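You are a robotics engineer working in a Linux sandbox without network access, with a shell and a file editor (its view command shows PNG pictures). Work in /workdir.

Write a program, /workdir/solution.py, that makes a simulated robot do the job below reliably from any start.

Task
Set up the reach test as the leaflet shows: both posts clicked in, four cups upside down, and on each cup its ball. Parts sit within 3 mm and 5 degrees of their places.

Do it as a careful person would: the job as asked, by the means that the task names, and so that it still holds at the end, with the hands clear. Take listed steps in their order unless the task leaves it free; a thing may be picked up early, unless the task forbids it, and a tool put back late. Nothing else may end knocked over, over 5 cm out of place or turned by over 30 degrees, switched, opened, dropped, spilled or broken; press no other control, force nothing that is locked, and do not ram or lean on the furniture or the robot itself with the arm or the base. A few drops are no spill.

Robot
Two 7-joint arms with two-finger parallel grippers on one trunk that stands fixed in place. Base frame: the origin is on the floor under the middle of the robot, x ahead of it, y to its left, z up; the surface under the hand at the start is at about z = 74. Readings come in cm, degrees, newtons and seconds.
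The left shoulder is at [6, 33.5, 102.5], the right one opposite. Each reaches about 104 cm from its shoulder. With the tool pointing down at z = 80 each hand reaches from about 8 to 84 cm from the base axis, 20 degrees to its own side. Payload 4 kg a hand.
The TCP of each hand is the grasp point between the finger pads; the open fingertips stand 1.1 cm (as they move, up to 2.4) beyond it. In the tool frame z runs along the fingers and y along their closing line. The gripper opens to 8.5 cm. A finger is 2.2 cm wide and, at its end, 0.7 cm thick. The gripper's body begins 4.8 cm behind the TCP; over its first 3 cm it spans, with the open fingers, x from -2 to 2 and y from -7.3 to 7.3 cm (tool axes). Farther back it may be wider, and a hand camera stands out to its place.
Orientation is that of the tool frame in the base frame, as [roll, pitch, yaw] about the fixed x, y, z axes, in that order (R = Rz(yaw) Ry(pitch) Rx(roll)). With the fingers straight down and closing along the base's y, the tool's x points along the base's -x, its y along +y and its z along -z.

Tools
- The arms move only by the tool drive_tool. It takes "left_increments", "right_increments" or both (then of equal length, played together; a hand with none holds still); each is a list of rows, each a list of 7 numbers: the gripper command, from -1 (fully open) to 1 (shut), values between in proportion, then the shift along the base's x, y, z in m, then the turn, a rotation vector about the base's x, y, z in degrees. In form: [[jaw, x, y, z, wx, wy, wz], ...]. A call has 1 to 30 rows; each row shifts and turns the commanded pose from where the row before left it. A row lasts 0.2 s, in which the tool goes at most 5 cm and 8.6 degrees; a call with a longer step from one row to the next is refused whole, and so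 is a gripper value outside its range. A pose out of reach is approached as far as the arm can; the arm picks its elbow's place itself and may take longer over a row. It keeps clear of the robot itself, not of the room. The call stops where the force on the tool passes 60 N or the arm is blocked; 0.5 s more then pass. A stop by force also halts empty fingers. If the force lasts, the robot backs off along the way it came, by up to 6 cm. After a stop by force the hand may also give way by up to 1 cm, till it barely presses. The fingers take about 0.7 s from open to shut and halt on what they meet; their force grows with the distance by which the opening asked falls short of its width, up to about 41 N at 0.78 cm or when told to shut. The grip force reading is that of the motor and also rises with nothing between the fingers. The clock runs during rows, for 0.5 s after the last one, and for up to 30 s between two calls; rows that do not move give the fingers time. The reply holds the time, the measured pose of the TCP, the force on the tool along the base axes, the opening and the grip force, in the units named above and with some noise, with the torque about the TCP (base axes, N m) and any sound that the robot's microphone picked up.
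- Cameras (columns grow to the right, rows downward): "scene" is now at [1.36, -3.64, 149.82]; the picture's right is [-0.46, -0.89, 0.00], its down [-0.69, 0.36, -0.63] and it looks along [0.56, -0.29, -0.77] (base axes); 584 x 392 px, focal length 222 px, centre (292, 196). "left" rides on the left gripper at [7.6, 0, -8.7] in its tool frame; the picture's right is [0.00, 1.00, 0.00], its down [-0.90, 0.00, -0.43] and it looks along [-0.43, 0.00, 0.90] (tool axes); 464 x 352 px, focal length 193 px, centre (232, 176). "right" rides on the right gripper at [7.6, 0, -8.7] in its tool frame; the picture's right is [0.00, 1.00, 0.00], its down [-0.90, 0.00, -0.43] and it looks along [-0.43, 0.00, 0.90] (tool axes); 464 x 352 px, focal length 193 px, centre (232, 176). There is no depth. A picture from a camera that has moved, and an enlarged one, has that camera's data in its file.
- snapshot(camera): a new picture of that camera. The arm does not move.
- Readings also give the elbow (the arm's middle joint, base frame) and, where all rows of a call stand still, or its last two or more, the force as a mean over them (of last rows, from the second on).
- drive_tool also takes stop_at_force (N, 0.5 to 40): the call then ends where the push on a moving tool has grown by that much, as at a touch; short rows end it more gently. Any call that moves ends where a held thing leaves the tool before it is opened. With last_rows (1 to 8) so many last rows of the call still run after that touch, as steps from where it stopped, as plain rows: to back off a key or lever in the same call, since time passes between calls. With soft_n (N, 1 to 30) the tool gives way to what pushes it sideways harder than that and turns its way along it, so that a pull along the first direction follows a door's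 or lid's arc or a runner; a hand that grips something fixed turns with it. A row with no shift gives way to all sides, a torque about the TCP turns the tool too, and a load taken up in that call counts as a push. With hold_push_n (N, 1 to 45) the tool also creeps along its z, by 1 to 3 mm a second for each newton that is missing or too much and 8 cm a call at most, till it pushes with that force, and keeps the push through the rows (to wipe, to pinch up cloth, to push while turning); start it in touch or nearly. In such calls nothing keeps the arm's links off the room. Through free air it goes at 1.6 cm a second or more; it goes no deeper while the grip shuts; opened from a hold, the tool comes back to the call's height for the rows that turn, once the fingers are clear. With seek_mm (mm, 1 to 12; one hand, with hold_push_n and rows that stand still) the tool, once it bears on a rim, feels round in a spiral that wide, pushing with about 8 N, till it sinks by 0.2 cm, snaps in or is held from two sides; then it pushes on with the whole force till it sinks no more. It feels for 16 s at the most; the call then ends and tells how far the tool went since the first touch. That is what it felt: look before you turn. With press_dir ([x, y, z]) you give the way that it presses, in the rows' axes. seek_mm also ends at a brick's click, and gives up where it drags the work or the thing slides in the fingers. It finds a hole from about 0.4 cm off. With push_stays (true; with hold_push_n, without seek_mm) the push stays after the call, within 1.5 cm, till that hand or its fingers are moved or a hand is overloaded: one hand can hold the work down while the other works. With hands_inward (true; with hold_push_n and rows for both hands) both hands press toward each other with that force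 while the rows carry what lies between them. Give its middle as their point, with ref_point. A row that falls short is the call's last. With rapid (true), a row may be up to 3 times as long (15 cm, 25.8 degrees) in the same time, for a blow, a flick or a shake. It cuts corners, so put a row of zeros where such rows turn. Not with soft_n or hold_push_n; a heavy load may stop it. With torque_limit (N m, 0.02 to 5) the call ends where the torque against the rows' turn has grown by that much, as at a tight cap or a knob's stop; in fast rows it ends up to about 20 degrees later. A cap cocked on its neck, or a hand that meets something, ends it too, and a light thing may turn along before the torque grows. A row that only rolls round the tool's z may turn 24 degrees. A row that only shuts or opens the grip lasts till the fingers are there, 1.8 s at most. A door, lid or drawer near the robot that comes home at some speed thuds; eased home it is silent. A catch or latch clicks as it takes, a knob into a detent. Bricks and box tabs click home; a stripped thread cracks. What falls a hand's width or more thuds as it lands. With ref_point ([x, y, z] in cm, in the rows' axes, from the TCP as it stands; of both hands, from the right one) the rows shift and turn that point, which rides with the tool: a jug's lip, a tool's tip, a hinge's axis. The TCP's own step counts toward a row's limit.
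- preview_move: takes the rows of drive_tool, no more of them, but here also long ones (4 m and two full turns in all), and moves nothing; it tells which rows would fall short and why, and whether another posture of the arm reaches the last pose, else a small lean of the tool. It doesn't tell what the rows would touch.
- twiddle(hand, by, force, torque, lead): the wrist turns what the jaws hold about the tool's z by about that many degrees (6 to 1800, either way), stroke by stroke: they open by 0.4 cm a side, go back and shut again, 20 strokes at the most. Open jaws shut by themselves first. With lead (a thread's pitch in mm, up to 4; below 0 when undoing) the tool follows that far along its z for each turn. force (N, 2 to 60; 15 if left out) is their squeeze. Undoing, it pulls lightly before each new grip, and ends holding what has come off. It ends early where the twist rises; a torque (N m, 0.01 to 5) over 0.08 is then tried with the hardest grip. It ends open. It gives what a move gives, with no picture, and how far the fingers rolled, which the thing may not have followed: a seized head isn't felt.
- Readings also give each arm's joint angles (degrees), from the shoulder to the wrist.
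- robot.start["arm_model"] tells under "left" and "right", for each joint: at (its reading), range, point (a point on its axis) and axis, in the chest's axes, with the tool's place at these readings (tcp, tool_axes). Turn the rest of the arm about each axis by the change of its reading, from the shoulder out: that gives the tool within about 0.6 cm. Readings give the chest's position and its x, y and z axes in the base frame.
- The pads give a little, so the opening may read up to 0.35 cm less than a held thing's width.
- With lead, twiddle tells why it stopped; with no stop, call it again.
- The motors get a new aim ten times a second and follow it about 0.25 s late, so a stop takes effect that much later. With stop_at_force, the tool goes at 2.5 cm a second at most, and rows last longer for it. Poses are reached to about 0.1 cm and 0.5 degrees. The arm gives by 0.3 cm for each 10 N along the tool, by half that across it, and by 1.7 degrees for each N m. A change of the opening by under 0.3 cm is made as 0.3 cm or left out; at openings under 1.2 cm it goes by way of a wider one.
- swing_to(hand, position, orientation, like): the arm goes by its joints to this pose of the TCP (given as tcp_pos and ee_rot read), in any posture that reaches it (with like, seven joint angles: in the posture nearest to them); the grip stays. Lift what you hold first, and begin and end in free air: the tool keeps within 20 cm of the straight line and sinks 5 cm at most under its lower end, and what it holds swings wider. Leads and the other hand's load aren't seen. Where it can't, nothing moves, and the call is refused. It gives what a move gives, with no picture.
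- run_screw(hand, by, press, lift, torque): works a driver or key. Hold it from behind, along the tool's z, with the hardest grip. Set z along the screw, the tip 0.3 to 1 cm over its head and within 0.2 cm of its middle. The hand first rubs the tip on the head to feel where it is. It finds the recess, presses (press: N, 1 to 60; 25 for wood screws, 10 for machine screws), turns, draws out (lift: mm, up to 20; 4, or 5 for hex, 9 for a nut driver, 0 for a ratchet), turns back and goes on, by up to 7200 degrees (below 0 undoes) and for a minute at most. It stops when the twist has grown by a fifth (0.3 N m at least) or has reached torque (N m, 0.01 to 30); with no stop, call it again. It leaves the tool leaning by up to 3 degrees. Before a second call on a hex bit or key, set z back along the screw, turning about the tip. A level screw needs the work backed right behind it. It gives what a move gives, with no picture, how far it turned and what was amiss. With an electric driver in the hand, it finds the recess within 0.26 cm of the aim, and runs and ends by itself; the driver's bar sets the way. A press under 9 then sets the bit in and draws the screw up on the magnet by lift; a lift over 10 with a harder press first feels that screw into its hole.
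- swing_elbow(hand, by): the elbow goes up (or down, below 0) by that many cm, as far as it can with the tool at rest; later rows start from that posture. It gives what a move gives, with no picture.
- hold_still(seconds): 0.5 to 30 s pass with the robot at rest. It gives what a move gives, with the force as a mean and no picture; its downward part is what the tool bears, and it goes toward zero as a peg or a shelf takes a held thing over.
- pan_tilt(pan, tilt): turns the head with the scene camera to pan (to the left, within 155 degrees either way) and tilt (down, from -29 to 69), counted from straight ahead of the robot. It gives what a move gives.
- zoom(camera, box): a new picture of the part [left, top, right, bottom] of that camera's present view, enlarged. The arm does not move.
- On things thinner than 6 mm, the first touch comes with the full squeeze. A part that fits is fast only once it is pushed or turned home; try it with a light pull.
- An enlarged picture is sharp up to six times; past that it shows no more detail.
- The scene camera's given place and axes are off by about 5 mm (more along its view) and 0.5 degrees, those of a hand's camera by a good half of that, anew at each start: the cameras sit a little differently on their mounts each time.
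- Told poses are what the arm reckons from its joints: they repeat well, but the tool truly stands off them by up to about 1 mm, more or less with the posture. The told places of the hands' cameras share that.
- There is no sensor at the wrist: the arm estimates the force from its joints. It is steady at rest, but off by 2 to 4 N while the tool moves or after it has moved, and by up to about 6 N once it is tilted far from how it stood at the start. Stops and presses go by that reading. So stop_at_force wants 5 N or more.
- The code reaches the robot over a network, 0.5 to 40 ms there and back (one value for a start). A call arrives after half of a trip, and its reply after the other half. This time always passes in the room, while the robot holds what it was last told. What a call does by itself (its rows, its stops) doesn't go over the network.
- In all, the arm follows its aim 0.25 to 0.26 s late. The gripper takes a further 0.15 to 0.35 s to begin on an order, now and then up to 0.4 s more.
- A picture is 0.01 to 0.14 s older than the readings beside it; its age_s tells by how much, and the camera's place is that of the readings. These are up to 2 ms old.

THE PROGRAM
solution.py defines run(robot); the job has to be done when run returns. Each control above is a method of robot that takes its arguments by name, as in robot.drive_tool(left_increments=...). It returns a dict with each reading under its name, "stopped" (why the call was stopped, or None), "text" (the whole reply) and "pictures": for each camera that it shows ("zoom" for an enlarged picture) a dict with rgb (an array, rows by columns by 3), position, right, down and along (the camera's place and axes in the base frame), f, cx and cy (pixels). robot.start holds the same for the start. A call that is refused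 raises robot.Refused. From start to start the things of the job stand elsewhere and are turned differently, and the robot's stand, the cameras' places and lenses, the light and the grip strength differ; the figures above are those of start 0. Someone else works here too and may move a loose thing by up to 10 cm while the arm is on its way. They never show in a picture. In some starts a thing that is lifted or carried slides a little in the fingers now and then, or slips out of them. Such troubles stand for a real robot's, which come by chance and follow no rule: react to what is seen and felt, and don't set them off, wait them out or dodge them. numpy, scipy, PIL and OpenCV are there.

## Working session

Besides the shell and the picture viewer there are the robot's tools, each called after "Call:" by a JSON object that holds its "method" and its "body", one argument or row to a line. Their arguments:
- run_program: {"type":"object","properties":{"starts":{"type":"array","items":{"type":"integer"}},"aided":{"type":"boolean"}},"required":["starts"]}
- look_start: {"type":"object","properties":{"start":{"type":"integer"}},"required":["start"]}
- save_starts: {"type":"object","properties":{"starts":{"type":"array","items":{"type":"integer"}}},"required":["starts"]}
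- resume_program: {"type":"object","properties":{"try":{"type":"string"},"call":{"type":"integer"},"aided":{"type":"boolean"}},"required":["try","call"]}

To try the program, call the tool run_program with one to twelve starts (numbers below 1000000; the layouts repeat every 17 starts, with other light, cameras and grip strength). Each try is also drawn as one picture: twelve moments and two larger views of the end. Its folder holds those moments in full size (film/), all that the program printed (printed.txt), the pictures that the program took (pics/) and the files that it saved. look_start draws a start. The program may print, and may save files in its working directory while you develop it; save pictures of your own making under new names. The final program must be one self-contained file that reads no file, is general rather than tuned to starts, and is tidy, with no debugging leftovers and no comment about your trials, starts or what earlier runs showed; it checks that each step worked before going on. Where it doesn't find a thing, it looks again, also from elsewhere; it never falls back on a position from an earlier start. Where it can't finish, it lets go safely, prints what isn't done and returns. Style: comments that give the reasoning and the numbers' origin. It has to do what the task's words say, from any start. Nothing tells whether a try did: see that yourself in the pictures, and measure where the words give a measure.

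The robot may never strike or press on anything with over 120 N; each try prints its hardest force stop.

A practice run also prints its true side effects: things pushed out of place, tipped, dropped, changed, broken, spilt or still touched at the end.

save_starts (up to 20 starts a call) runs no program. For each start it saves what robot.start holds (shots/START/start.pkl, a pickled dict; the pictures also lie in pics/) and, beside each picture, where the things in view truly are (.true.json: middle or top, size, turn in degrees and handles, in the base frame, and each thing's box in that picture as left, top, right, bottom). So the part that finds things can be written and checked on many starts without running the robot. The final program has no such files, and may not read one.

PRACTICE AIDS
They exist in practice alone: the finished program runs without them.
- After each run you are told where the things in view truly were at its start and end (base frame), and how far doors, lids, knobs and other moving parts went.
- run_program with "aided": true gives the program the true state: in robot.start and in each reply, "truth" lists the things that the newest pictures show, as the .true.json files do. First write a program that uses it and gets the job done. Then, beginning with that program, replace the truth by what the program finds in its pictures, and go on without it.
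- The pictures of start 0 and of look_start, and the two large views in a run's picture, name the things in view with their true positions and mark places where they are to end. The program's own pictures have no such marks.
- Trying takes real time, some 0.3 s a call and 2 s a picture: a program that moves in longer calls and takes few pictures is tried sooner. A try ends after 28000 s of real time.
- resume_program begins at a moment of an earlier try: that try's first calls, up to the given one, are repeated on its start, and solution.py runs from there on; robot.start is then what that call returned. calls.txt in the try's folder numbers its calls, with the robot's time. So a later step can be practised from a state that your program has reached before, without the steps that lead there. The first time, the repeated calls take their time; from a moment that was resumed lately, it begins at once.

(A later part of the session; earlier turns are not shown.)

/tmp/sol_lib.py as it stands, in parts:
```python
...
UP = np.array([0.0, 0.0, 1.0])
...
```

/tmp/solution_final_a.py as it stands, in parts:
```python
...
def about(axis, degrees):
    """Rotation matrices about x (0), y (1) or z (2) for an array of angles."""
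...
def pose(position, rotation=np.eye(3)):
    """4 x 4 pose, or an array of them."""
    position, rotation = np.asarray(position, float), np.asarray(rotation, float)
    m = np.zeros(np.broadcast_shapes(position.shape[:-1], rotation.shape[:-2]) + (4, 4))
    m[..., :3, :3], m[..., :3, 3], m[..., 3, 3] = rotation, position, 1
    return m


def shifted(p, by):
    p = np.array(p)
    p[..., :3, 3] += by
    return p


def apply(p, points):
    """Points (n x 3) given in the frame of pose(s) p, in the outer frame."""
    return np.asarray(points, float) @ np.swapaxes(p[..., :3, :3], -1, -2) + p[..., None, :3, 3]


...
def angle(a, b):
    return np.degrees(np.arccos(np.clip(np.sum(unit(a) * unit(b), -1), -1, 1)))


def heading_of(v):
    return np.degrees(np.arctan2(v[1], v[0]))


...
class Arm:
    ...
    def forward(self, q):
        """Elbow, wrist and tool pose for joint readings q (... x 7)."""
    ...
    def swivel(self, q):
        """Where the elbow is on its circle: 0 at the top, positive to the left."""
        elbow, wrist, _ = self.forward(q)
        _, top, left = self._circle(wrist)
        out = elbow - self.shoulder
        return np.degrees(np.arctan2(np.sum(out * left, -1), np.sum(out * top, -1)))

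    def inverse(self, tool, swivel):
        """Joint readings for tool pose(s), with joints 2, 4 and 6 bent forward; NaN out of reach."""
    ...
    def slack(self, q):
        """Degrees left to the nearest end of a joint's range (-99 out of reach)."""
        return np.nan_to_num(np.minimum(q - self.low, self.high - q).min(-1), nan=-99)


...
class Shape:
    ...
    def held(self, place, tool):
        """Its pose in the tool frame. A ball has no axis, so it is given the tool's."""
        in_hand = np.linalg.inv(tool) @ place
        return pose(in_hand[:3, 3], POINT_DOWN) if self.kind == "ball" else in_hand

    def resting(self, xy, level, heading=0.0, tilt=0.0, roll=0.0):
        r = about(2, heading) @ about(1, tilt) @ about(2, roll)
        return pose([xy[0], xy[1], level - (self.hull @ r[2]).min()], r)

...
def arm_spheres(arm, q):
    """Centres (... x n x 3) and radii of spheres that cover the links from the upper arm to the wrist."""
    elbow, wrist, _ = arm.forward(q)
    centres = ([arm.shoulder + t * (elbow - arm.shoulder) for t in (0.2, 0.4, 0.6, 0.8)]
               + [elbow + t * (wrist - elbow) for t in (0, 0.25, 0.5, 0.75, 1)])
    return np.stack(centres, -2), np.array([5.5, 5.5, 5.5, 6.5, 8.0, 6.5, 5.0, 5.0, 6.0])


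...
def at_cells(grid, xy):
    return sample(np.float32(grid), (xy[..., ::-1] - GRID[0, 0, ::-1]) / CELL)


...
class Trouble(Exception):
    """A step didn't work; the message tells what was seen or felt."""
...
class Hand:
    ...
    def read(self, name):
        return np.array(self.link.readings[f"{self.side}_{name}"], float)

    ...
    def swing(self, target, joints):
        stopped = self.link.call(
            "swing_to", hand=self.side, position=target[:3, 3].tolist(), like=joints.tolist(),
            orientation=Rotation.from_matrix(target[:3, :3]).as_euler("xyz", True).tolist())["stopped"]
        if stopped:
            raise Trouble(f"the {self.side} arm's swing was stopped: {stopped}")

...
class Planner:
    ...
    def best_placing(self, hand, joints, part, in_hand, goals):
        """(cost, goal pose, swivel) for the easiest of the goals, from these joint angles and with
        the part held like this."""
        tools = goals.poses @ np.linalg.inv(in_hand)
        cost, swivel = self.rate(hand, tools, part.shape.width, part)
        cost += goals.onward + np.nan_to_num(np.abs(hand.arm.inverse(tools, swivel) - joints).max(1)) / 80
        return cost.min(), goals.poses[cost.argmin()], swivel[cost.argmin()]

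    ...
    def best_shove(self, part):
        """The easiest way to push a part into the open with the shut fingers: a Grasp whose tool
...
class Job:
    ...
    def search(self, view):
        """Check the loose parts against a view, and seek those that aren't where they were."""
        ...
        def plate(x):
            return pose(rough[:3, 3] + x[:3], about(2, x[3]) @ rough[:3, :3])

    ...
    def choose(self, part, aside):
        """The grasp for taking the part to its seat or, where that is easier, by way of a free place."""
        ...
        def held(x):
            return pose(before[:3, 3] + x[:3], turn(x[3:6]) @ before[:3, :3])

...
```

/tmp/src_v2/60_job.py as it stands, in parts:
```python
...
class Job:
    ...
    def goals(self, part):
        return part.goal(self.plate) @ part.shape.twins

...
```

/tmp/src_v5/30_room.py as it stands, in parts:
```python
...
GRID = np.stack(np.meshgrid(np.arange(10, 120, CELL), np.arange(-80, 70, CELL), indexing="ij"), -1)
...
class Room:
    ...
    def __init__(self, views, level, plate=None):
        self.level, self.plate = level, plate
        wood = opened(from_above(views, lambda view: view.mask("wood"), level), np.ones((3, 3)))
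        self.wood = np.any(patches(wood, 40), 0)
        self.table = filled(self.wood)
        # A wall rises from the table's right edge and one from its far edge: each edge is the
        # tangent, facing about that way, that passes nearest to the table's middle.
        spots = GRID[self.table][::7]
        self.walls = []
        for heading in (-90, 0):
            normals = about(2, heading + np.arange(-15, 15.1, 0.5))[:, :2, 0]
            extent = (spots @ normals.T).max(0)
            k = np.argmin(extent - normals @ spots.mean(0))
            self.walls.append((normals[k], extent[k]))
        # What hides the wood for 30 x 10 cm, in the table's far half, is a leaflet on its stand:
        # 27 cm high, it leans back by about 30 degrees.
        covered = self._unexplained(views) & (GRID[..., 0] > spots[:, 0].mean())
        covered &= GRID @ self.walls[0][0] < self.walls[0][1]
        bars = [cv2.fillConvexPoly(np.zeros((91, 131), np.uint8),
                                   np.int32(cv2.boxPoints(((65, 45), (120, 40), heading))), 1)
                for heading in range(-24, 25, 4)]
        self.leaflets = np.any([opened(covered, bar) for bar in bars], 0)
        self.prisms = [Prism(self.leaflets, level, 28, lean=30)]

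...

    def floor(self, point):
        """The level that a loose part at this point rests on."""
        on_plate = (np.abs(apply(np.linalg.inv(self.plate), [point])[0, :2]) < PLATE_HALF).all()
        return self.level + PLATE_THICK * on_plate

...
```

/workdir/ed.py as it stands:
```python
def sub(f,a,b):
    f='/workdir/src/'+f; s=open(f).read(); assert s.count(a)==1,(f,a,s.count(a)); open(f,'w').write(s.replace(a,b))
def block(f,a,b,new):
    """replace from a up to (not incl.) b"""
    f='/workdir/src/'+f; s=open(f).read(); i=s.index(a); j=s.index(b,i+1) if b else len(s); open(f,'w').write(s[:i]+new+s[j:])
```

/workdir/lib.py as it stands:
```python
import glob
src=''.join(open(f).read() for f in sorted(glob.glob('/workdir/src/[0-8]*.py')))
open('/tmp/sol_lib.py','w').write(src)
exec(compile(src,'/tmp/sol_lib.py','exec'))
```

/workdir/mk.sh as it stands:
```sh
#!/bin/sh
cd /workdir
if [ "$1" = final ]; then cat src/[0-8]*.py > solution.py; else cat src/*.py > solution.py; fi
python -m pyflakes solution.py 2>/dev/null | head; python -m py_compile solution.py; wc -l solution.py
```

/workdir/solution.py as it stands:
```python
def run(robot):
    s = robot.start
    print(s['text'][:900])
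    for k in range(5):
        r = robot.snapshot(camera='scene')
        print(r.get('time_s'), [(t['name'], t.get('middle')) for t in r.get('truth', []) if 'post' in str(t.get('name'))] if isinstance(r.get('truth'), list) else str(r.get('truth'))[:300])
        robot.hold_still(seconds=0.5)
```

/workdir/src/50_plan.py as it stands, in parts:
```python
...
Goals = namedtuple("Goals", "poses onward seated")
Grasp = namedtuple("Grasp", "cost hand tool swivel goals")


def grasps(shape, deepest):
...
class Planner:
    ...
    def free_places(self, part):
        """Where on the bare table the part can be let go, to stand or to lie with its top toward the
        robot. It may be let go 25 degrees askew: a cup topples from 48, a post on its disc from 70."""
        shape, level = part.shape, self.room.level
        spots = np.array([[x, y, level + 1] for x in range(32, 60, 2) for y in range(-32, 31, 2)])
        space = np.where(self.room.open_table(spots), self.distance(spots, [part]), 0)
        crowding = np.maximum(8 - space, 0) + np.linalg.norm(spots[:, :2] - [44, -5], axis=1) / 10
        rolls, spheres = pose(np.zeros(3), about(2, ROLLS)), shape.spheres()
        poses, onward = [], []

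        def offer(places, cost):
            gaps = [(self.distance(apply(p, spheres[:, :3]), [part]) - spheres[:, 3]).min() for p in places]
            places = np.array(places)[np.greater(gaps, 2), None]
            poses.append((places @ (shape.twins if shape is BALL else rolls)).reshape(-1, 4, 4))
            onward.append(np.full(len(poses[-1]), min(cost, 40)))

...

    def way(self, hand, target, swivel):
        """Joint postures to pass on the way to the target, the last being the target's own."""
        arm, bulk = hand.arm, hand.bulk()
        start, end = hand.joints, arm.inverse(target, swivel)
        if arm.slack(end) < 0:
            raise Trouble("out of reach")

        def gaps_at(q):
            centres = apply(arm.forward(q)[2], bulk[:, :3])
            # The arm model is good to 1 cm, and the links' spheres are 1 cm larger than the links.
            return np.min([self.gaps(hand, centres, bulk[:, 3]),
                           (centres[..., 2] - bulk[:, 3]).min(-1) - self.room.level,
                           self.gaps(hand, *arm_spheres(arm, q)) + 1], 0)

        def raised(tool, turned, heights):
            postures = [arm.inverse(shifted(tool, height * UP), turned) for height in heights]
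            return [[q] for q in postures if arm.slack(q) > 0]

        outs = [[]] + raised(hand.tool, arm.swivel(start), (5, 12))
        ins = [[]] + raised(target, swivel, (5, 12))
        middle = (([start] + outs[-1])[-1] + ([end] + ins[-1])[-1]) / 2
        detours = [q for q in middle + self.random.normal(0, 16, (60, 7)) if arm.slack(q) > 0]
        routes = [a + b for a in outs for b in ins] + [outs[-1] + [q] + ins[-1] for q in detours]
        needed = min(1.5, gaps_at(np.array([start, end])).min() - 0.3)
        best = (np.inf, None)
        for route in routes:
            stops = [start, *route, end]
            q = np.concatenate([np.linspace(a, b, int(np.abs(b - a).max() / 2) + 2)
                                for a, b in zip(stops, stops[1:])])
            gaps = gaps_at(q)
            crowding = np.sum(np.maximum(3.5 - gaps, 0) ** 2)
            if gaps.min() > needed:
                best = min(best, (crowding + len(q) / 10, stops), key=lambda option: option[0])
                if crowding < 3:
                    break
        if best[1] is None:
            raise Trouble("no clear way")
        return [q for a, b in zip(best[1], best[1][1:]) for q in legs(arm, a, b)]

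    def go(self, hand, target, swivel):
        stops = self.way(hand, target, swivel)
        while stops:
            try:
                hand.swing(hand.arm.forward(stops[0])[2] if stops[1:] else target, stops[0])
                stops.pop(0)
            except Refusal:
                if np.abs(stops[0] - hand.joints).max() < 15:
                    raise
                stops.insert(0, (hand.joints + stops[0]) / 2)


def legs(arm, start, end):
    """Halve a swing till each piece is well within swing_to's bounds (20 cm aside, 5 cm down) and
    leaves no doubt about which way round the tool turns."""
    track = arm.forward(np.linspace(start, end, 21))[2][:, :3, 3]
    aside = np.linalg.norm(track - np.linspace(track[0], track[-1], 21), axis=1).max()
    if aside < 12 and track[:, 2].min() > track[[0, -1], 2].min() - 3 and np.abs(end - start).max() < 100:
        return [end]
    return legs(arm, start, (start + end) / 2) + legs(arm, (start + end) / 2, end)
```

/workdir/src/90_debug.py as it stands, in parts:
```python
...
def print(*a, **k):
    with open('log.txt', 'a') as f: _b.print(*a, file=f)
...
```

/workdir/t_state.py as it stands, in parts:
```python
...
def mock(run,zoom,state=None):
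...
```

Call:
{"method": "resume_program", "body": {
  "try": "059_start302",
  "call": 60,
  "aided": true
}}

```text
start 302: the program ran to its end; ended at 129 s after 10 calls; force stops 0; side effects: wt post far on the floor; picture: runs/060_start302/film.png
truly, at the start (base frame, cm): target cup middle [48.0, -5.1, 76.2], turned 60.0 degrees; target ball middle [58.0, -29.9, 76.0], turned 163.0 degrees; target cup middle [75.5, 8.7, 76.2], turned 111.0 degrees; target ball middle [47.1, -23.1, 76.0], turned -60.0 degrees; target cup middle [62.9, 3.7, 76.2], turned 95.0 degrees; target ball middle [77.8, -22.5, 76.0], turned -154.0 degrees; target cup middle [63.2, 11.9, 76.2], turned 103.0 degrees; target ball middle [49.0, -13.0, 76.0], turned -138.0 degrees; short post middle [74.0, -3.8, 76.6], turned -121.0 degrees; tall post middle [71.2, -22.1, 75.9], turned -76.0 degrees; gripper finger middle [54.1, 24.0, 75.8], turned -90.0 degrees; gripper finger middle [58.9, 24.0, 75.8], turned -90.0 degrees; finger stand middle [56.5, 24.5, 74.7], turned -90.0 degrees; joint pin middle [53.9, 33.5, 74.8], turned -90.0 degrees; joint pin middle [53.9, 38.5, 74.8], turned -90.0 degrees; small servo middle [53.0, 43.5, 75.2], turned -90.0 degrees
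truly, at the end (base frame, cm): target cup middle [48.0, -5.1, 76.2], turned 60.0 degrees; target ball middle [58.0, -29.9, 76.0], turned 163.0 degrees; target cup middle [75.5, 8.7, 76.2], turned 111.0 degrees; target ball middle [47.1, -23.1, 76.0], turned -60.0 degrees; target cup middle [62.9, 3.7, 76.2], turned 95.0 degrees; target ball middle [77.8, -22.5, 76.0], turned -154.0 degrees; target cup middle [63.2, 11.9, 76.2], turned 103.0 degrees; target ball middle [49.0, -13.0, 76.0], turned -138.0 degrees; short post middle [74.0, -3.8, 76.6], turned -121.0 degrees; tall post middle [27.1, 4.7, 1.9], turned 142.0 degrees; gripper finger middle [54.1, 24.0, 75.8], turned -90.0 degrees; finger stand middle [56.5, 24.5, 74.7], turned -90.0 degrees; gripper finger middle [58.9, 24.0, 75.8], turned -90.0 degrees; joint pin middle [53.9, 33.5, 74.8], turned -90.0 degrees; joint pin middle [53.9, 38.5, 74.8], turned -90.0 degrees; ball holder middle [64.0, -35.5, 74.5], turned -90.0 degrees
time_s: 124.3
left_tcp_pos: [39.61, 5.9, 93.88]
left_ee_rot: [179.7, -17.5, 0.0]
left_force: [-1.1, 0.2, 0.1]
left_ft_torque: [-0.13, -0.3, -0.07]
left_grip_width: 0.03
left_grip_force: 1.8
left_joint angles: [14.8, 21.8, -43.2, 111.1, 39.6, 48.7, -80.2]
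left_elbow: [20.89, 29.78, 141.7]
right_tcp_pos: [52.0, -33.99, 114.04]
right_ee_rot: [179.8, 0.0, 119.9]
right_force: [2.1, -1.7, 0.6]
right_ft_torque: [0.22, 0.38, -0.08]
right_grip_width: 6.93
right_grip_force: 0.0
right_joint angles: [-0.8, 20.3, 1.2, 64.1, -0.5, 95.4, 121.6]
right_elbow: [20.59, -33.7, 141.91]
chest position: [-0.02, -0.0, 102.48]
chest axes: [[1.0, 0.0, 0.0002], [0.0, 1.0, 0.0001], [-0.0002, -0.0001, 1.0]]
head pan, tilt: [-12.0, 52.0]
heard: thud
stopped (left hand): the held thing left the tool; the commanded pose is now the measured one
None [('short post', None), ('tall post', None)]
None [('short post', None), ('tall post', None)]
None [('short post', None), ('tall post', None)]
None [('short post', None), ('tall post', None)]
None [('short post', None), ('tall post', None)]
```

View /workdir/v/a.png

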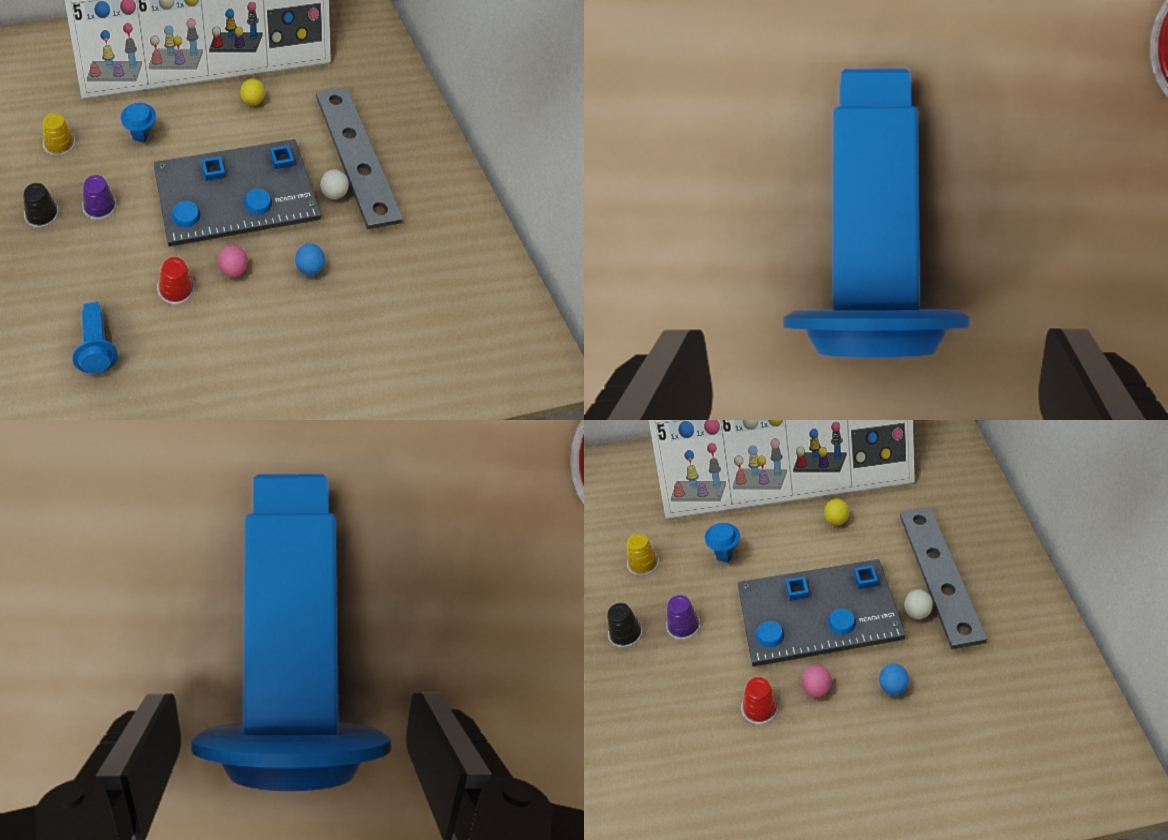

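```bash
cd /workdir && cp /tmp/solution_final_a.py solution.py && python - <<'EOF'
import re,glob,os,numpy as np
num=r'\[\s*([-\d.]+)\s+([-\d.]+)\s+([-\d.]+)\s*\]'
rows=[]
for d in sorted(glob.glob('runs/0[3-5]*')):
    f=d+'/log.txt' if os.path.exists(d+'/log.txt') else d+'/printed.txt'
    if not os.path.exists(f): continue
    L=open(f).read().split('\n')
    for i,l in enumerate(L):
        m=re.search(r'Inject drop (\w+ \w+) '+num,l)
        if m:
            name=m[1]; p=np.array(m.groups()[1:],float); q=None
            for l2 in L[i+1:]:
                m2=re.search(r'choose '+name+' at '+num,l2)
                if m2: q=np.array(m2.groups(),float); break
            rows.append((name.split()[1] if 'post' not in name else name,p[2]-74,None if q is None else np.linalg.norm((q-p)[:2]),d[5:]))
for k in ('tall post','short post','cup','ball'):
    print(k,[(round(h),None if t is None else round(t)) for n,h,t,d in sorted(rows,key=lambda r:r[1]) if n==k])
EOF
grep -l "held thing left" runs/*/printed.txt runs/*/log.txt 2>/dev/null | cut -d/ -f2 | sort -u | tr '\n' ' '; grep -h "held thing left" runs/0[345]*/printed.txt | grep -E '^[A-Z]' | cut -d: -f1 | sort | uniq -c
```

```text
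tall post [(10, 9), (12, 6), (14, 5), (14, 5), (14, 6), (14, 4), (14, 13), (15, 1), (15, 6), (15, 6), (21, 4)]
short post [(10, 23), (12, 6), (12, 10), (12, 0), (12, 17), (14, 9), (21, 28), (24, 13)]
cup [(11, 12), (12, 19), (12, 13), (12, 15), (15, 1), (16, 0), (16, None), (16, 1), (18, 14), (19, 1), (19, 8), (19, 0), (20, 1), (21, 13), (23, 0), (24, 12), (24, 13), (24, 0), (25, 0)]
ball [(9, None), (14, 0), (19, 0), (20, 0), (22, 44), (27, 11), (27, 0)]
018_start0 019_start0 020_start0 023_start6 025_start10 025_start11 025_start12 025_start7 025_start8 025_start9 029_start8 030_start8 034_start7 041_start201 041_start203 041_start205 043_start201 047_start212 048_start215 048_start220 048_start224 049_start224 052_start226 052_start228 055_start233 055_start237 058_start240 058_start244 058_start245 059_start302 059_start308 060_start302       1 Black cup
      1 Blue ball
      1 Purple cup
      1 Putting the tall post aside
      5 Red cup
      2 Short post
      6 Tall post
      2 Yellow cup
```

```bash
cd /workdir && cat t_state.py; cat t_seq.py | head -80; cat ed.py
```

```text
import sys,time,types
from dev import *
from lib import *
np.set_printoptions(precision=1,suppress=True,linewidth=200)
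def tl(T): return f'{T[:3,3]} r{np.degrees(np.arctan2(-T[0, 1], T[1, 1])):.0f} l{lean_of(T):.0f}'
def mock(run,zoom,state=None):
    st=pickle.load(open(f'{run}/state{state}.pkl' if state else sorted(glob.glob(run+'/state*.pkl'),key=lambda f:int(f.split('state')[1][:-4]))[-1],'rb'))
    class R:
        class Refused(Exception): pass
        start=st['start']
        def snapshot(s,camera): return {'pictures':{'scene':loadpic(sorted(glob.glob(f'{run}/pics/*_scene.png'))[-1])}}
        def zoom(s,camera,box): return {'pictures':{'zoom':loadpic(f'{run}/pics/{zoom}_zoom.png')}}
        def swing_to(s,hand,position,orientation,like): return {hand+'_tcp_pos':position,hand+'_ee_rot':orientation,hand+'_joint angles':like,'stopped':None}
    j=Job(R()); j.plate,j.level,j.calibrated=st['plate'],st['level'],True
    for c,m in zip((j.head,j.hands[0].camera,j.hands[1].camera),st['mounts']): c.mount=m
    for p,(a,b) in zip(j.parts,st['parts']): p.pose,p.placed=a,b
    for h in j.hands:
        T=pose([52, 34 * h.outward, 114], about(2, 60 * h.outward) @ POINT_DOWN); h.swing(T,h.arm.inverse(T,0))
    j.check_placed=lambda:None
    j.survey(); return j
def play(j):
  for p in j.parts:
    if p.placed: continue
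    if p.pose is None: print('  ',p.name,'missing'); p.pose,p.placed=p.goal(j.plate),True; continue
    out=f'   {p.name}'
    for k in range(5):
        t=time.time(); g=j.choose(p,False)
        out+=f' | t{angle(p.pose[:3,2],UP):.0f} c{g.cost:.0f}'
        if g.cost>50:
            g,push=j.planner.best_shove(p); out+=f' shove c{g.cost:.0f}'
            if g.hand is None: break
            out+=f' {g.hand.side[0]} {tl(g.tool)} {push} {time.time()-t:.0f}s'; p.pose=shifted(p.pose,push); p.pose[2,3]+=j.planner.room.floor(p.pose[:3,3])-apply(p.pose,p.shape.hull)[:,2].min(); continue
        out+=f' {g.hand.side[0]} l{lean_of(g.tool):.0f}'
        if g.goals.seated: break
        ih=p.shape.held(p.pose,g.tool); goal=j.planner.best_placing(g.hand,g.hand.arm.inverse(g.tool,g.swivel),p,ih,g.goals)[1]; tilt=angle(goal[:3,2],UP)
        out+=f' w{p.shape.span(ih) if p.shape.squeeze else 0:.2f} -> t{tilt:.0f} {tl(goal@np.linalg.inv(ih))} {time.time()-t:.0f}s'
        p.pose=p.shape.resting(goal[:3,3],j.level,heading_of(goal[:3,2]),0 if tilt<45 else p.shape.rests[1])
    print(out,flush=True); p.pose,p.placed=p.goal(j.plate),True
if __name__=='__main__':
  for s,n in (('7','452'),('8','140'),('9','273'),('10','218')):
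    print(s); play(mock(f'runs/025_start{s}',n))
from t_held import *
ims=[];labs=[]
for a in sys.argv[1:]:
  r,ns=a.split(':')
  for n in map(int,ns.split(',')):
    d,v=loadfit(f'runs/{r}/f{n:03d}.pkl'); out=[]
    for col in (d['colour'],'white'):
        x,s,vis,k0,P=go(d,v,col,'k0',reach=.6); W=v.pose@P
        ax=unit(W[:3,2]); out.append(f'{col[:3]} rim {W[:3,3]-3.2*ax} tilt {np.degrees(ax[:2]).round(1)} s {s:.2f}')
    print(r[-1],n,' | '.join(out)); ims.append(overlay(v,d['solids'],P,'white')); labs.append(f'{n}')
sheet(ims,4,labels=labs)
def sub(f,a,b):
    f='/workdir/src/'+f; s=open(f).read(); assert s.count(a)==1,(f,a,s.count(a)); open(f,'w').write(s.replace(a,b))
def block(f,a,b,new):
    """replace from a up to (not incl.) b"""
    f='/workdir/src/'+f; s=open(f).read(); i=s.index(a); j=s.index(b,i+1) if b else len(s); open(f,'w').write(s[:i]+new+s[j:])
```

```bash
cd /workdir && cp -r src /tmp/src_v6 && cat dev.py | head -20 && cat > t_carry.py <<'EOF'
import sys
from t_state import *
from multiprocessing import Pool
def first(run):
    st=sorted(int(f.split('state')[1][:-4]) for f in glob.glob(run+'/state*.pkl'))
    pics=sorted(os.path.basename(f) for f in glob.glob(run+'/pics/*.png'))
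    sc=[i for i,p in enumerate(pics) if 'scene' in p][3]
    return mock(run,pics[sc+1][:3],st[1])
def setto(h,T,sw): h.swing(T,h.arm.inverse(T,sw))
def one(run):
    try: j=first(run)
    except Exception as e: return run+' '+repr(e),[]
    room=j.planner.room
    edge=np.float32(ndimage.distance_transform_edt(room.table|(GRID[...,0]>60),CELL))
    out=f'{run[-3:]} plate {j.plate[0,3]:.0f} edge x {GRID[room.table&(abs(GRID[...,1])<1)][:,0].min():.0f}'; rows=[]
    for p in j.parts:
        if p.pose is None: p.pose,p.placed=p.goal(j.plate),True; continue
        for k in range(4):
            g=j.choose(p,False)
            if g.cost>50:
                g,push=j.planner.best_shove(p)
                if g.hand is None: break
                p.pose=shifted(p.pose,push); continue
            for h in j.hands: setto(h,pose([52, 34 * h.outward, 114], about(2, 60 * h.outward) @ POINT_DOWN),0)
            h=g.hand; setto(h,shifted(g.tool,HOVER*UP),g.swivel); j.link.readings[h.side+'_grip_width']=p.shape.width
            h.part,h.in_hand=p,p.shape.held(p.pose,g.tool)
            c,goal,sw=j.planner.best_placing(h,h.joints,p,h.in_hand,g.goals)
            t=time.time()
            try: stops=[h.joints]+j.planner.way(h,shifted(goal@np.linalg.inv(h.in_hand),HOVER*UP),sw)
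            except Trouble as e: out+=f' [{p.name} {e}]'; stops=None
            t=time.time()-t
            if stops:
                q=np.concatenate([np.linspace(a,b,int(abs(b-a).max()/2)+2) for a,b in zip(stops,stops[1:])])
                P=(h.arm.forward(q)[2]@h.in_hand)[:,:3,3]; hgt=P[:,2]-j.level; e=at_cells(edge,P[:,:2])
                e=np.minimum(e,40); risk=0.3*np.exp(-e/(3+0.35*hgt))
                rows.append((p.shape.kind if p.shape.kind!='post' else p.name,hgt.max(),hgt.mean(),e.min(),np.linalg.norm(np.diff(P,axis=0),axis=1).sum(),risk.mean(),len(stops)-1,g.cost,t))
                if 'post' in p.name or not g.goals.seated: out+=f' | {p.name[:6]} c{g.cost:.0f} h{hgt.max():.0f} e{e.min():.0f} n{len(stops)-1}'
            h.part=None; j.link.readings[h.side+'_grip_width']=7
            if g.goals.seated: break
            tilt=angle(goal[:3,2],UP); p.pose=p.shape.resting(goal[:3,3],j.level,heading_of(goal[:3,2]),0 if tilt<45 else p.shape.rests[1])
        p.pose,p.placed=p.goal(j.plate),True
    return out,rows
if __name__=='__main__':
    runs=[glob.glob(f'runs/05[258]_start{s}')[0] for s in range(231,248)]
    R=[]
    with Pool(6) as pool:
        for out,rows in pool.imap(one,runs): print(out,flush=True); R+=rows
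    for k in ('tall post','short post','cup','ball'):
        a=np.array([r[1:] for r in R if r[0]==k]); print(k,len(a),'hmax %.1f hmean %.1f edge %.1f len %.1f risk %.4f legs %.1f cost %.1f t %.2f'%tuple(a.mean(0)),'worst h',a[:,0].max().round(1),'worst e',a[:,2].min().round(1))
EOF
nproc; OMP_NUM_THREADS=1 python t_carry.py
```

```text
import pickle,json,glob,os,numpy as np,cv2
from PIL import Image
def start(i): return pickle.load(open(f'/workdir/shots/{i}/start.pkl','rb'))
def loadpic(path):
    d=json.load(open(path.replace('.png','.json')))
    p={k:(np.array(v) if isinstance(v,list) else v) for k,v in d.items()}
    p['rgb']=np.array(Image.open(path).convert('RGB')); return p
def proj(p,X):
    d=np.asarray(X,float)-p['position']; z=d@p['along']
    return np.stack([p['cx']+p['f']*(d@p['right'])/z, p['cy']+p['f']*(d@p['down'])/z],-1)
def back(p,u,v,z):
    r=p['along']+p['right']*(u-p['cx'])/p['f']+p['down']*(v-p['cy'])/p['f']
    return p['position']+r*(z-p['position'][2])/r[2]
def ortho(p,z,x0,x1,y0,y1,s,grid=10):
    xs=np.arange(x1,x0,-1/s); ys=np.arange(y1,y0,-1/s)
    X,Y=np.meshgrid(xs,ys,indexing='ij')
    uv=(proj(p,np.stack([X,Y,np.full_like(X,z)],-1))-0.5).astype(np.float32)
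    im=cv2.remap(p['rgb'],uv[...,0],uv[...,1],cv2.INTER_CUBIC)
    if grid:
        o=im.copy()
2
231 plate 56 edge x 16 | tall p c11 h27 e0 n4 | short  c4 h16 e40 n2
232 plate 56 edge x 16 | tall p c16 h14 e12 n3 | tall p c9 h27 e12 n4 | short  c4 h11 e24 n1
233 plate 66 edge x 18 | tall p c43 h14 e17 n6 | tall p c8 h27 e17 n2 | short  c12 h22 e19 n3 | short  c4 h23 e19 n2
234 plate 61 edge x 18 | tall p c30 h9 e28 n1 | tall p c8 h15 e28 n2 | short  c4 h11 e40 n1
235 plate 56 edge x 17 | tall p c13 h9 e19 n1 | tall p c17 h27 e19 n4 | short  c4 h11 e40 n1
236 plate 61 edge x 17 | tall p c10 h27 e30 n2 | short  c5 h11 e38 n1
237 plate 56 edge x 16 | tall p c31 h9 e21 n1 | tall p c10 h17 e21 n2 | short  c4 h11 e40 n1
238 plate 56 edge x 17 | tall p c12 h21 e11 n3 | tall p c14 h21 e11 n2 | tall p c9 h15 e18 n2 | short  c5 h16 e21 n3
239 plate 61 edge x 17 | tall p c12 h21 e18 n2 | tall p c8 h20 e18 n3 | short  c4 h11 e40 n1
240 plate 56 edge x 17 | tall p c8 h27 e20 n4 | short  c4 h11 e40 n1
241 plate 61 edge x 17 | tall p c11 h21 e22 n2 | tall p c9 h15 e22 n3 | short  c4 h11 e36 n1
242 plate 56 edge x 17 | tall p c32 h14 e19 n2 | tall p c13 h21 e17 n2 | tall p c9 h19 e17 n3 | short  c5 h11 e31 n1
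243 plate 56 edge x 16 | tall p c13 h21 e9 n3 | tall p c8 h20 e11 n4 | short  c6 h16 e40 n5
244 plate 56 edge x 17 | tall p c11 h14 e19 n2 | tall p c7 h27 e19 n4 | short  c6 h23 e33 n2
245 plate 56 edge x 16 | tall p c9 h27 e27 n3 | short  c4 h11 e40 n1
246 plate 61 edge x 18 | tall p c8 h27 e10 n3 | short  c4 h11 e40 n1
247 plate 56 edge x 17 | tall p c30 h14 e21 n2 | tall p c10 h15 e21 n2 | short  c5 h11 e40 n1
tall post 31 hmax 19.2 hmean 13.5 edge 18.0 len 48.9 risk 0.0179 legs 2.7 cost 14.2 t 0.32 worst h 26.9 worst e 0.0
short post 18 hmax 14.2 hmean 11.7 edge 34.5 len 20.3 risk 0.0022 legs 1.6 cost 4.8 t 0.04 worst h 23.5 worst e 19.0
cup 68 hmax 18.3 hmean 14.1 edge 33.4 len 30.1 risk 0.0043 legs 1.6 cost 4.3 t 0.05 worst h 30.2 worst e 19.3
ball 67 hmax 23.4 hmean 16.4 edge 21.3 len 37.2 risk 0.0148 legs 2.0 cost 6.4 t 0.18 worst h 30.0 worst e 4.0
```

```bash
cd /workdir && cat lib.py && python - <<'EOF'
from ed import *
block('30_room.py','        # A wall rises from the table','        # What hides the wood','''        # A wall rises from the table's right edge and one from its far edge; the near edge is open.
        # Each is the tangent, facing about that way, that passes nearest to the table's middle.
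        spots, edges = GRID[self.table][::7], []
        for heading in (-90, 0, 180):
            normals = about(2, heading + np.arange(-15, 15.1, 0.5))[:, :2, 0]
            extent = (spots @ normals.T).max(0)
            k = np.argmin(extent - normals @ spots.mean(0))
            edges.append((normals[k], extent[k]))
        *self.walls, self.near_edge = edges
''')
sub('30_room.py','''    def floor(self, point):''','''    def peril(self, points):
        """By how much points are nearer to the open edge than the 28 cm that a fallen part may roll."""
        normal, extent = self.near_edge
        return np.maximum(28 - extent + points[..., :2] @ normal, 0)

    def floor(self, point):''')
block('50_plan.py','''        def raised(tool, turned, heights):''','''        if best[1] is None:''','''        def raised(q):
            tool, heights = arm.forward(q)[2], (3, 6, 12) if hand.part else (5, 12)
            postures = [arm.inverse(shifted(tool, height * UP), arm.swivel(q)) for height in heights]
            return [[]] + [[q] for q in postures if arm.slack(q) > 0]

        def straightened(a, b):
            """Postures between two that keep the TCP on the straight line, not on the joints' arc."""
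            q = np.linspace(a, b, int(np.abs(b - a).max() / 50) + 3)
            tools = arm.forward(q)[2]
            tools[:, :3, 3] = np.linspace(tools[0, :3, 3], tools[-1, :3, 3], len(q))
            return [q for q in arm.inverse(tools, arm.swivel(q))[1:-1] if arm.slack(q) > 0]

        outs, ins = raised(start), raised(end)
        middle = (([start] + outs[-1])[-1] + ([end] + ins[-1])[-1]) / 2
        detours = [q for q in middle + self.random.normal(0, 16, (60, 7)) if arm.slack(q) > 0]
        routes = [a + b for a in outs for b in ins]
        if hand.part:
            routes += [a + straightened(([start] + a)[-1], ([end] + b)[-1]) + b for a in outs for b in ins]
        needed = min(1.5, gaps_at(np.array([start, end])).min() - 0.3)
        best, roomy = (np.inf, None), False
        for k, route in enumerate(routes + [outs[-1] + [q] + ins[-1] for q in detours]):
            if roomy and (k >= len(routes) or not hand.part):
                break
            stops = [start, *route, end]
            q = np.concatenate([np.linspace(a, b, int(np.abs(b - a).max() / 2) + 2)
                                for a, b in zip(stops, stops[1:])])
            gaps = gaps_at(q)
            if gaps.min() > needed:
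                crowding = np.sum(np.maximum(3.5 - gaps, 0) ** 2)
                cost, roomy = crowding + len(q) / 10, roomy or crowding < 3
                if hand.part:       # should it fall, then from low down and well within the table
                    track = arm.forward(q)[2][:, :3, 3]
                    cost += np.mean(np.maximum(track[:, 2], track[[0, -1], 2].min()) + self.room.peril(track))
                best = min(best, (cost, stops), key=lambda option: option[0])
''')
sub('50_plan.py','''        crowding = np.maximum(8 - space, 0) + np.linalg.norm(spots[:, :2] - [44, -5], axis=1) / 10
''','''        crowding = (np.maximum(8 - space, 0) + np.linalg.norm(spots[:, :2] - [44, -5], axis=1) / 10
                    + self.room.peril(spots) / 4)
''')
sub('50_plan.py','''            onward.append(np.full(len(poses[-1]), min(cost, 40)))''','''            onward.append(min(cost, 40) + self.room.peril(poses[-1][:, :3, 3]) / 4)''')
EOF
python - <<'EOF'
s=open('/workdir/t_carry.py').read()
s=s.replace("e=at_cells(edge,P[:,:2])","e=room.near_edge[1]-P[:,:2]@room.near_edge[0]").replace("Pool(6)","Pool(2)").replace("edge x {GRID[room.table&(abs(GRID[...,1])<1)][:,0].min():.0f}","edge {room.near_edge[0]} {room.near_edge[1]:.0f}")
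open('/workdir/t_carry.py','w').write(s)
EOF
OMP_NUM_THREADS=1 python t_carry.py
```

```text
import glob
src=''.join(open(f).read() for f in sorted(glob.glob('/workdir/src/[0-8]*.py')))
open('/tmp/sol_lib.py','w').write(src)
exec(compile(src,'/tmp/sol_lib.py','exec'))
231 plate 56 edge [-1.  0.] -16 | tall p c11 h21 e18 n2 | short  c4 h11 e40 n2
232 plate 56 edge [-1.  0.] -16 | tall p c16 h12 e35 n6 | tall p c8 h15 e35 n3 | short  c4 h11 e24 n1
233 plate 66 edge [-1.   0.1] -18 | tall p c43 h15 e26 n4 | tall p c8 h15 e26 n5 | short  c13 h16 e29 n2 | short  c5 h13 e29 n2
234 plate 61 edge [-1.   0.1] -17 | tall p c31 h15 e25 n4 | tall p c8 h15 e25 n4 | short  c4 h11 e40 n1
235 plate 56 edge [-1.  0.] -17 | tall p c15 h9 e21 n1 | tall p c13 h15 e21 n3 | short  c4 h11 e40 n1
236 plate 61 edge [-1.   0.1] -17 | tall p c10 h15 e33 n4 | short  c5 h11 e40 n1
237 plate 56 edge [-1.  0.] -16 | tall p c32 h12 e30 n4 | tall p c7 h15 e37 n5 | short  c6 h11 e40 n6
238 plate 56 edge [-1.  0.] -17 | tall p c13 h12 e33 n4 | tall p c9 h15 e33 n4 | short  c5 h11 e21 n4
239 plate 61 edge [-1.   0.1] -17 | tall p c13 h12 e23 n4 | tall p c8 h15 e23 n3 | short  c4 h11 e40 n1
240 plate 56 edge [-1.  0.] -17 | tall p c8 h15 e21 n5 | short  c4 h11 e40 n1
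241 plate 61 edge [-1.   0.1] -17 | tall p c11 h12 e27 n4 | tall p c8 h15 e27 n2 | short  c4 h11 e36 n2
242 plate 56 edge [-1.  0.] -17 | tall p c34 h12 e21 n2 | tall p c13 h12 e21 n4 | tall p c7 h18 e23 n6 | short  c6 h11 e31 n1
243 plate 56 edge [-1.  0.] -16 | tall p c15 h12 e29 n4 | tall p c9 h18 e29 n4 | short  c5 h11 e40 n1
244 plate 56 edge [-1.  0.] -17 | tall p c13 h15 e19 n2 | tall p c7 h18 e19 n5 | short  c6 h16 e40 n5
245 plate 56 edge [-1.  0.] -17 | tall p c9 h18 e40 n4 | short  c4 h11 e40 n1
246 plate 61 edge [-1.   0.1] -17 | tall p c8 h18 e40 n5 | short  c4 h11 e40 n1
247 plate 56 edge [-1.  0.] -17 | tall p c32 h12 e33 n3 | tall p c10 h15 e33 n4 | short  c5 h11 e40 n2
tall post 30 hmax 14.4 hmean 12.0 edge 27.6 len 39.1 risk 0.0035 legs 3.8 cost 14.3 t 0.33 worst h 20.8 worst e 17.9
short post 18 hmax 12.1 hmean 11.0 edge 36.1 len 17.2 risk 0.0013 legs 1.9 cost 5.1 t 0.23 worst h 16.2 worst e 20.8
cup 68 hmax 16.3 hmean 13.3 edge 34.8 len 28.4 risk 0.0028 legs 2.1 cost 4.3 t 0.19 worst h 22.4 worst e 19.2
ball 67 hmax 20.6 hmean 15.1 edge 33.1 len 35.0 risk 0.0041 legs 2.4 cost 6.4 t 0.19 worst h 25.6 worst e 13.2
```

```bash
cd /workdir && python - <<'EOF'
from ed import *
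block('50_plan.py','    def way(self, hand, target, swivel):','    def go(self','''    def way(self, hand, target, swivel):
        """Joint postures to pass on the way to the target, the last being the target's own."""
        arm, bulk = hand.arm, hand.bulk()
        start, end = hand.joints, arm.inverse(target, swivel)
        if arm.slack(end) < 0:
            raise Trouble("out of reach")

        def gaps_at(q):
            centres = apply(arm.forward(q)[2], bulk[:, :3])
            # The arm model is good to 1 cm, and the links' spheres are 1 cm larger than the links.
            return np.min([self.gaps(hand, centres, bulk[:, 3]),
                           (centres[..., 2] - bulk[:, 3]).min(-1) - self.room.level,
                           self.gaps(hand, *arm_spheres(arm, q)) + 1], 0)

        def judged(stops):
            q = np.concatenate([np.linspace(a, b, int(np.abs(b - a).max() / 2) + 2)
                                for a, b in zip(stops, stops[1:])])
            gaps, track = gaps_at(q), arm.forward(q)[2][:, :3, 3]
            crowding = np.sum(np.maximum(3.5 - gaps, 0) ** 2) if gaps.min() > needed else np.inf
            cost = crowding + len(q) / 10 + len(stops) / 3
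            if hand.part is not None:       # should it fall, then from low down and well within the table
                cost += np.mean(np.maximum(track[:, 2], track[[0, -1], 2].min()) + self.room.peril(track))
            return Route(cost, crowding, stops)

        needed = min(1.5, gaps_at(np.array([start, end])).min() - 0.3)
        outs, ins = ([[q]] + [[q, above] for above in raised(arm, q)] for q in (start, end))
        routes = [judged(a + between + b[::-1]) for a, b in product(outs, ins)
                  for between in ([], straightened(arm, a[-1], b[-1]))]
        if min(route.crowding for route in routes) > 3:
            detours = (outs[-1][-1] + ins[-1][-1]) / 2 + self.random.normal(0, 16, (60, 7))
            routes += [judged(outs[-1] + [q] + ins[-1][::-1]) for q in detours if arm.slack(q) > 0]
        best = min(routes, key=lambda route: route.cost)
        if not np.isfinite(best.cost):
            raise Trouble("no clear way")
        return [q for a, b in zip(best.stops, best.stops[1:]) for q in legs(arm, a, b)]

''')
sub('50_plan.py','''def legs(arm, start, end):''','''def raised(arm, q):
    """Postures with the tool straight above where it is in this one."""
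    above = arm.inverse(pose(np.outer((3, 6, 12), UP)) @ arm.forward(q)[2], arm.swivel(q))
    return above[arm.slack(above) > 0]


def straightened(arm, start, end):
    """Postures between two that keep the TCP near the straight line; the joints alone swing it wide."""
    q = np.linspace(start, end, int(np.abs(end - start).max() / 50) + 3)
    tools = arm.forward(q)[2]
    tools[:, :3, 3] = np.linspace(tools[0, :3, 3], tools[-1, :3, 3], len(q))
    q = arm.inverse(tools, arm.swivel(q))[1:-1]
    return list(q[arm.slack(q) > 0])


def legs(arm, start, end):''')
sub('50_plan.py','''Grasp = namedtuple("Grasp", "cost hand tool swivel goals")
''','''Grasp = namedtuple("Grasp", "cost hand tool swivel goals")
Route = namedtuple("Route", "cost crowding stops")
''')
s=open('/workdir/t_carry.py').read()
s=s.replace("e=np.minimum(e,40);","b=h.bulk(); G=j.planner.gaps(h,apply(h.arm.forward(q)[2],b[:,:3]),b[:,3]); gap=G.min(); rel=gap-min(G[0],G[-1],3.5); e=np.minimum(e,40);").replace("g.cost,t))","g.cost,t,gap,rel))").replace("t %.2f'","t %.2f gap %.1f rel %.2f'").replace("a[:,2].min().round(1))","a[:,2].min().round(1),'gaps',np.sort(a[:,8])[:6],'rel',np.sort(a[:,9])[:6])")
open('/workdir/t_carry.py','w').write(s)
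EOF
OMP_NUM_THREADS=1 python t_carry.py | tail -21
```

```text
231 plate 56 edge [-1.  0.] -16 | tall p c11 h21 e18 n2 | short  c4 h11 e40 n2
232 plate 56 edge [-1.  0.] -16 | tall p c16 h12 e35 n6 | tall p c8 h15 e35 n3 | short  c4 h11 e24 n1
233 plate 66 edge [-1.   0.1] -18 | tall p c43 h15 e26 n4 | tall p c8 h15 e26 n5 | short  c13 h16 e29 n2 | short  c5 h13 e29 n2
234 plate 61 edge [-1.   0.1] -17 | tall p c31 h15 e25 n4 | tall p c8 h15 e25 n4 | short  c4 h11 e40 n1
235 plate 56 edge [-1.  0.] -17 | tall p c15 h9 e21 n1 | tall p c13 h15 e21 n3 | short  c4 h11 e40 n1
236 plate 61 edge [-1.   0.1] -17 | tall p c10 h15 e33 n4 | short  c5 h11 e40 n1
237 plate 56 edge [-1.  0.] -16 | tall p c32 h12 e30 n4 | tall p c7 h15 e37 n5 | short  c6 h11 e40 n6
238 plate 56 edge [-1.  0.] -17 | tall p c13 h12 e33 n4 | tall p c9 h15 e33 n4 | short  c5 h11 e21 n4
239 plate 61 edge [-1.   0.1] -17 | tall p c13 h12 e23 n4 | tall p c8 h15 e23 n3 | short  c4 h11 e40 n1
240 plate 56 edge [-1.  0.] -17 | tall p c8 h15 e21 n5 | short  c4 h11 e40 n1
241 plate 61 edge [-1.   0.1] -17 | tall p c11 h12 e27 n3 | tall p c8 h15 e27 n2 | short  c4 h11 e36 n1
242 plate 56 edge [-1.  0.] -17 | tall p c34 h12 e21 n2 | tall p c13 h15 e21 n3 | tall p c7 h18 e23 n6 | short  c6 h11 e31 n1
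243 plate 56 edge [-1.  0.] -16 | tall p c15 h15 e29 n2 | tall p c9 h18 e29 n4 | short  c5 h11 e40 n1
244 plate 56 edge [-1.  0.] -17 | tall p c13 h15 e19 n2 | tall p c7 h15 e19 n4 | short  c6 h16 e40 n5
245 plate 56 edge [-1.  0.] -17 | tall p c9 h18 e40 n4 | short  c4 h11 e40 n1
246 plate 61 edge [-1.   0.1] -17 | tall p c8 h21 e40 n3 | short  c4 h11 e40 n1
247 plate 56 edge [-1.  0.] -17 | tall p c32 h12 e33 n3 | tall p c10 h15 e33 n4 | short  c5 h11 e40 n1
tall post 30 hmax 14.6 hmean 12.0 edge 27.6 len 39.7 risk 0.0035 legs 3.6 cost 14.3 t 0.33 gap 3.5 rel 0.06 worst h 20.9 worst e 17.9 gaps [1.1 2.9 3.  3.1 3.1 3.1] rel [-0.6 -0.5 -0.4 -0.4 -0.3 -0.3]
short post 18 hmax 12.1 hmean 10.9 edge 36.1 len 17.3 risk 0.0013 legs 1.8 cost 5.1 t 0.22 gap 3.6 rel 0.19 worst h 16.2 worst e 20.8 gaps [2.1 2.6 3.2 3.2 3.3 3.4] rel [-0.3 -0.3 -0.2 -0.1  0.   0. ]
cup 68 hmax 16.4 hmean 13.3 edge 34.8 len 28.4 risk 0.0029 legs 1.9 cost 4.3 t 0.18 gap 3.2 rel -0.20 worst h 22.4 worst e 19.2 gaps [2.7 2.7 2.8 2.8 2.8 2.8] rel [-0.8 -0.7 -0.6 -0.6 -0.6 -0.6]
ball 67 hmax 20.6 hmean 15.2 edge 33.2 len 34.4 risk 0.0041 legs 2.3 cost 6.4 t 0.19 gap 2.9 rel -0.13 worst h 25.6 worst e 13.2 gaps [0.6 1.3 1.4 1.6 1.6 1.7] rel [-0.7 -0.7 -0.7 -0.7 -0.7 -0.6]
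```

```bash
cd /workdir && awk 'length>112 {print FILENAME": "FNR}' src/[0-8]*.py; ./mk.sh final; md5sum solution.py; cp solution.py /tmp/solution_final_b.py
```

```text
1734 solution.py
a294c3746f685a7c801bf04831f4f8c5  solution.py
```

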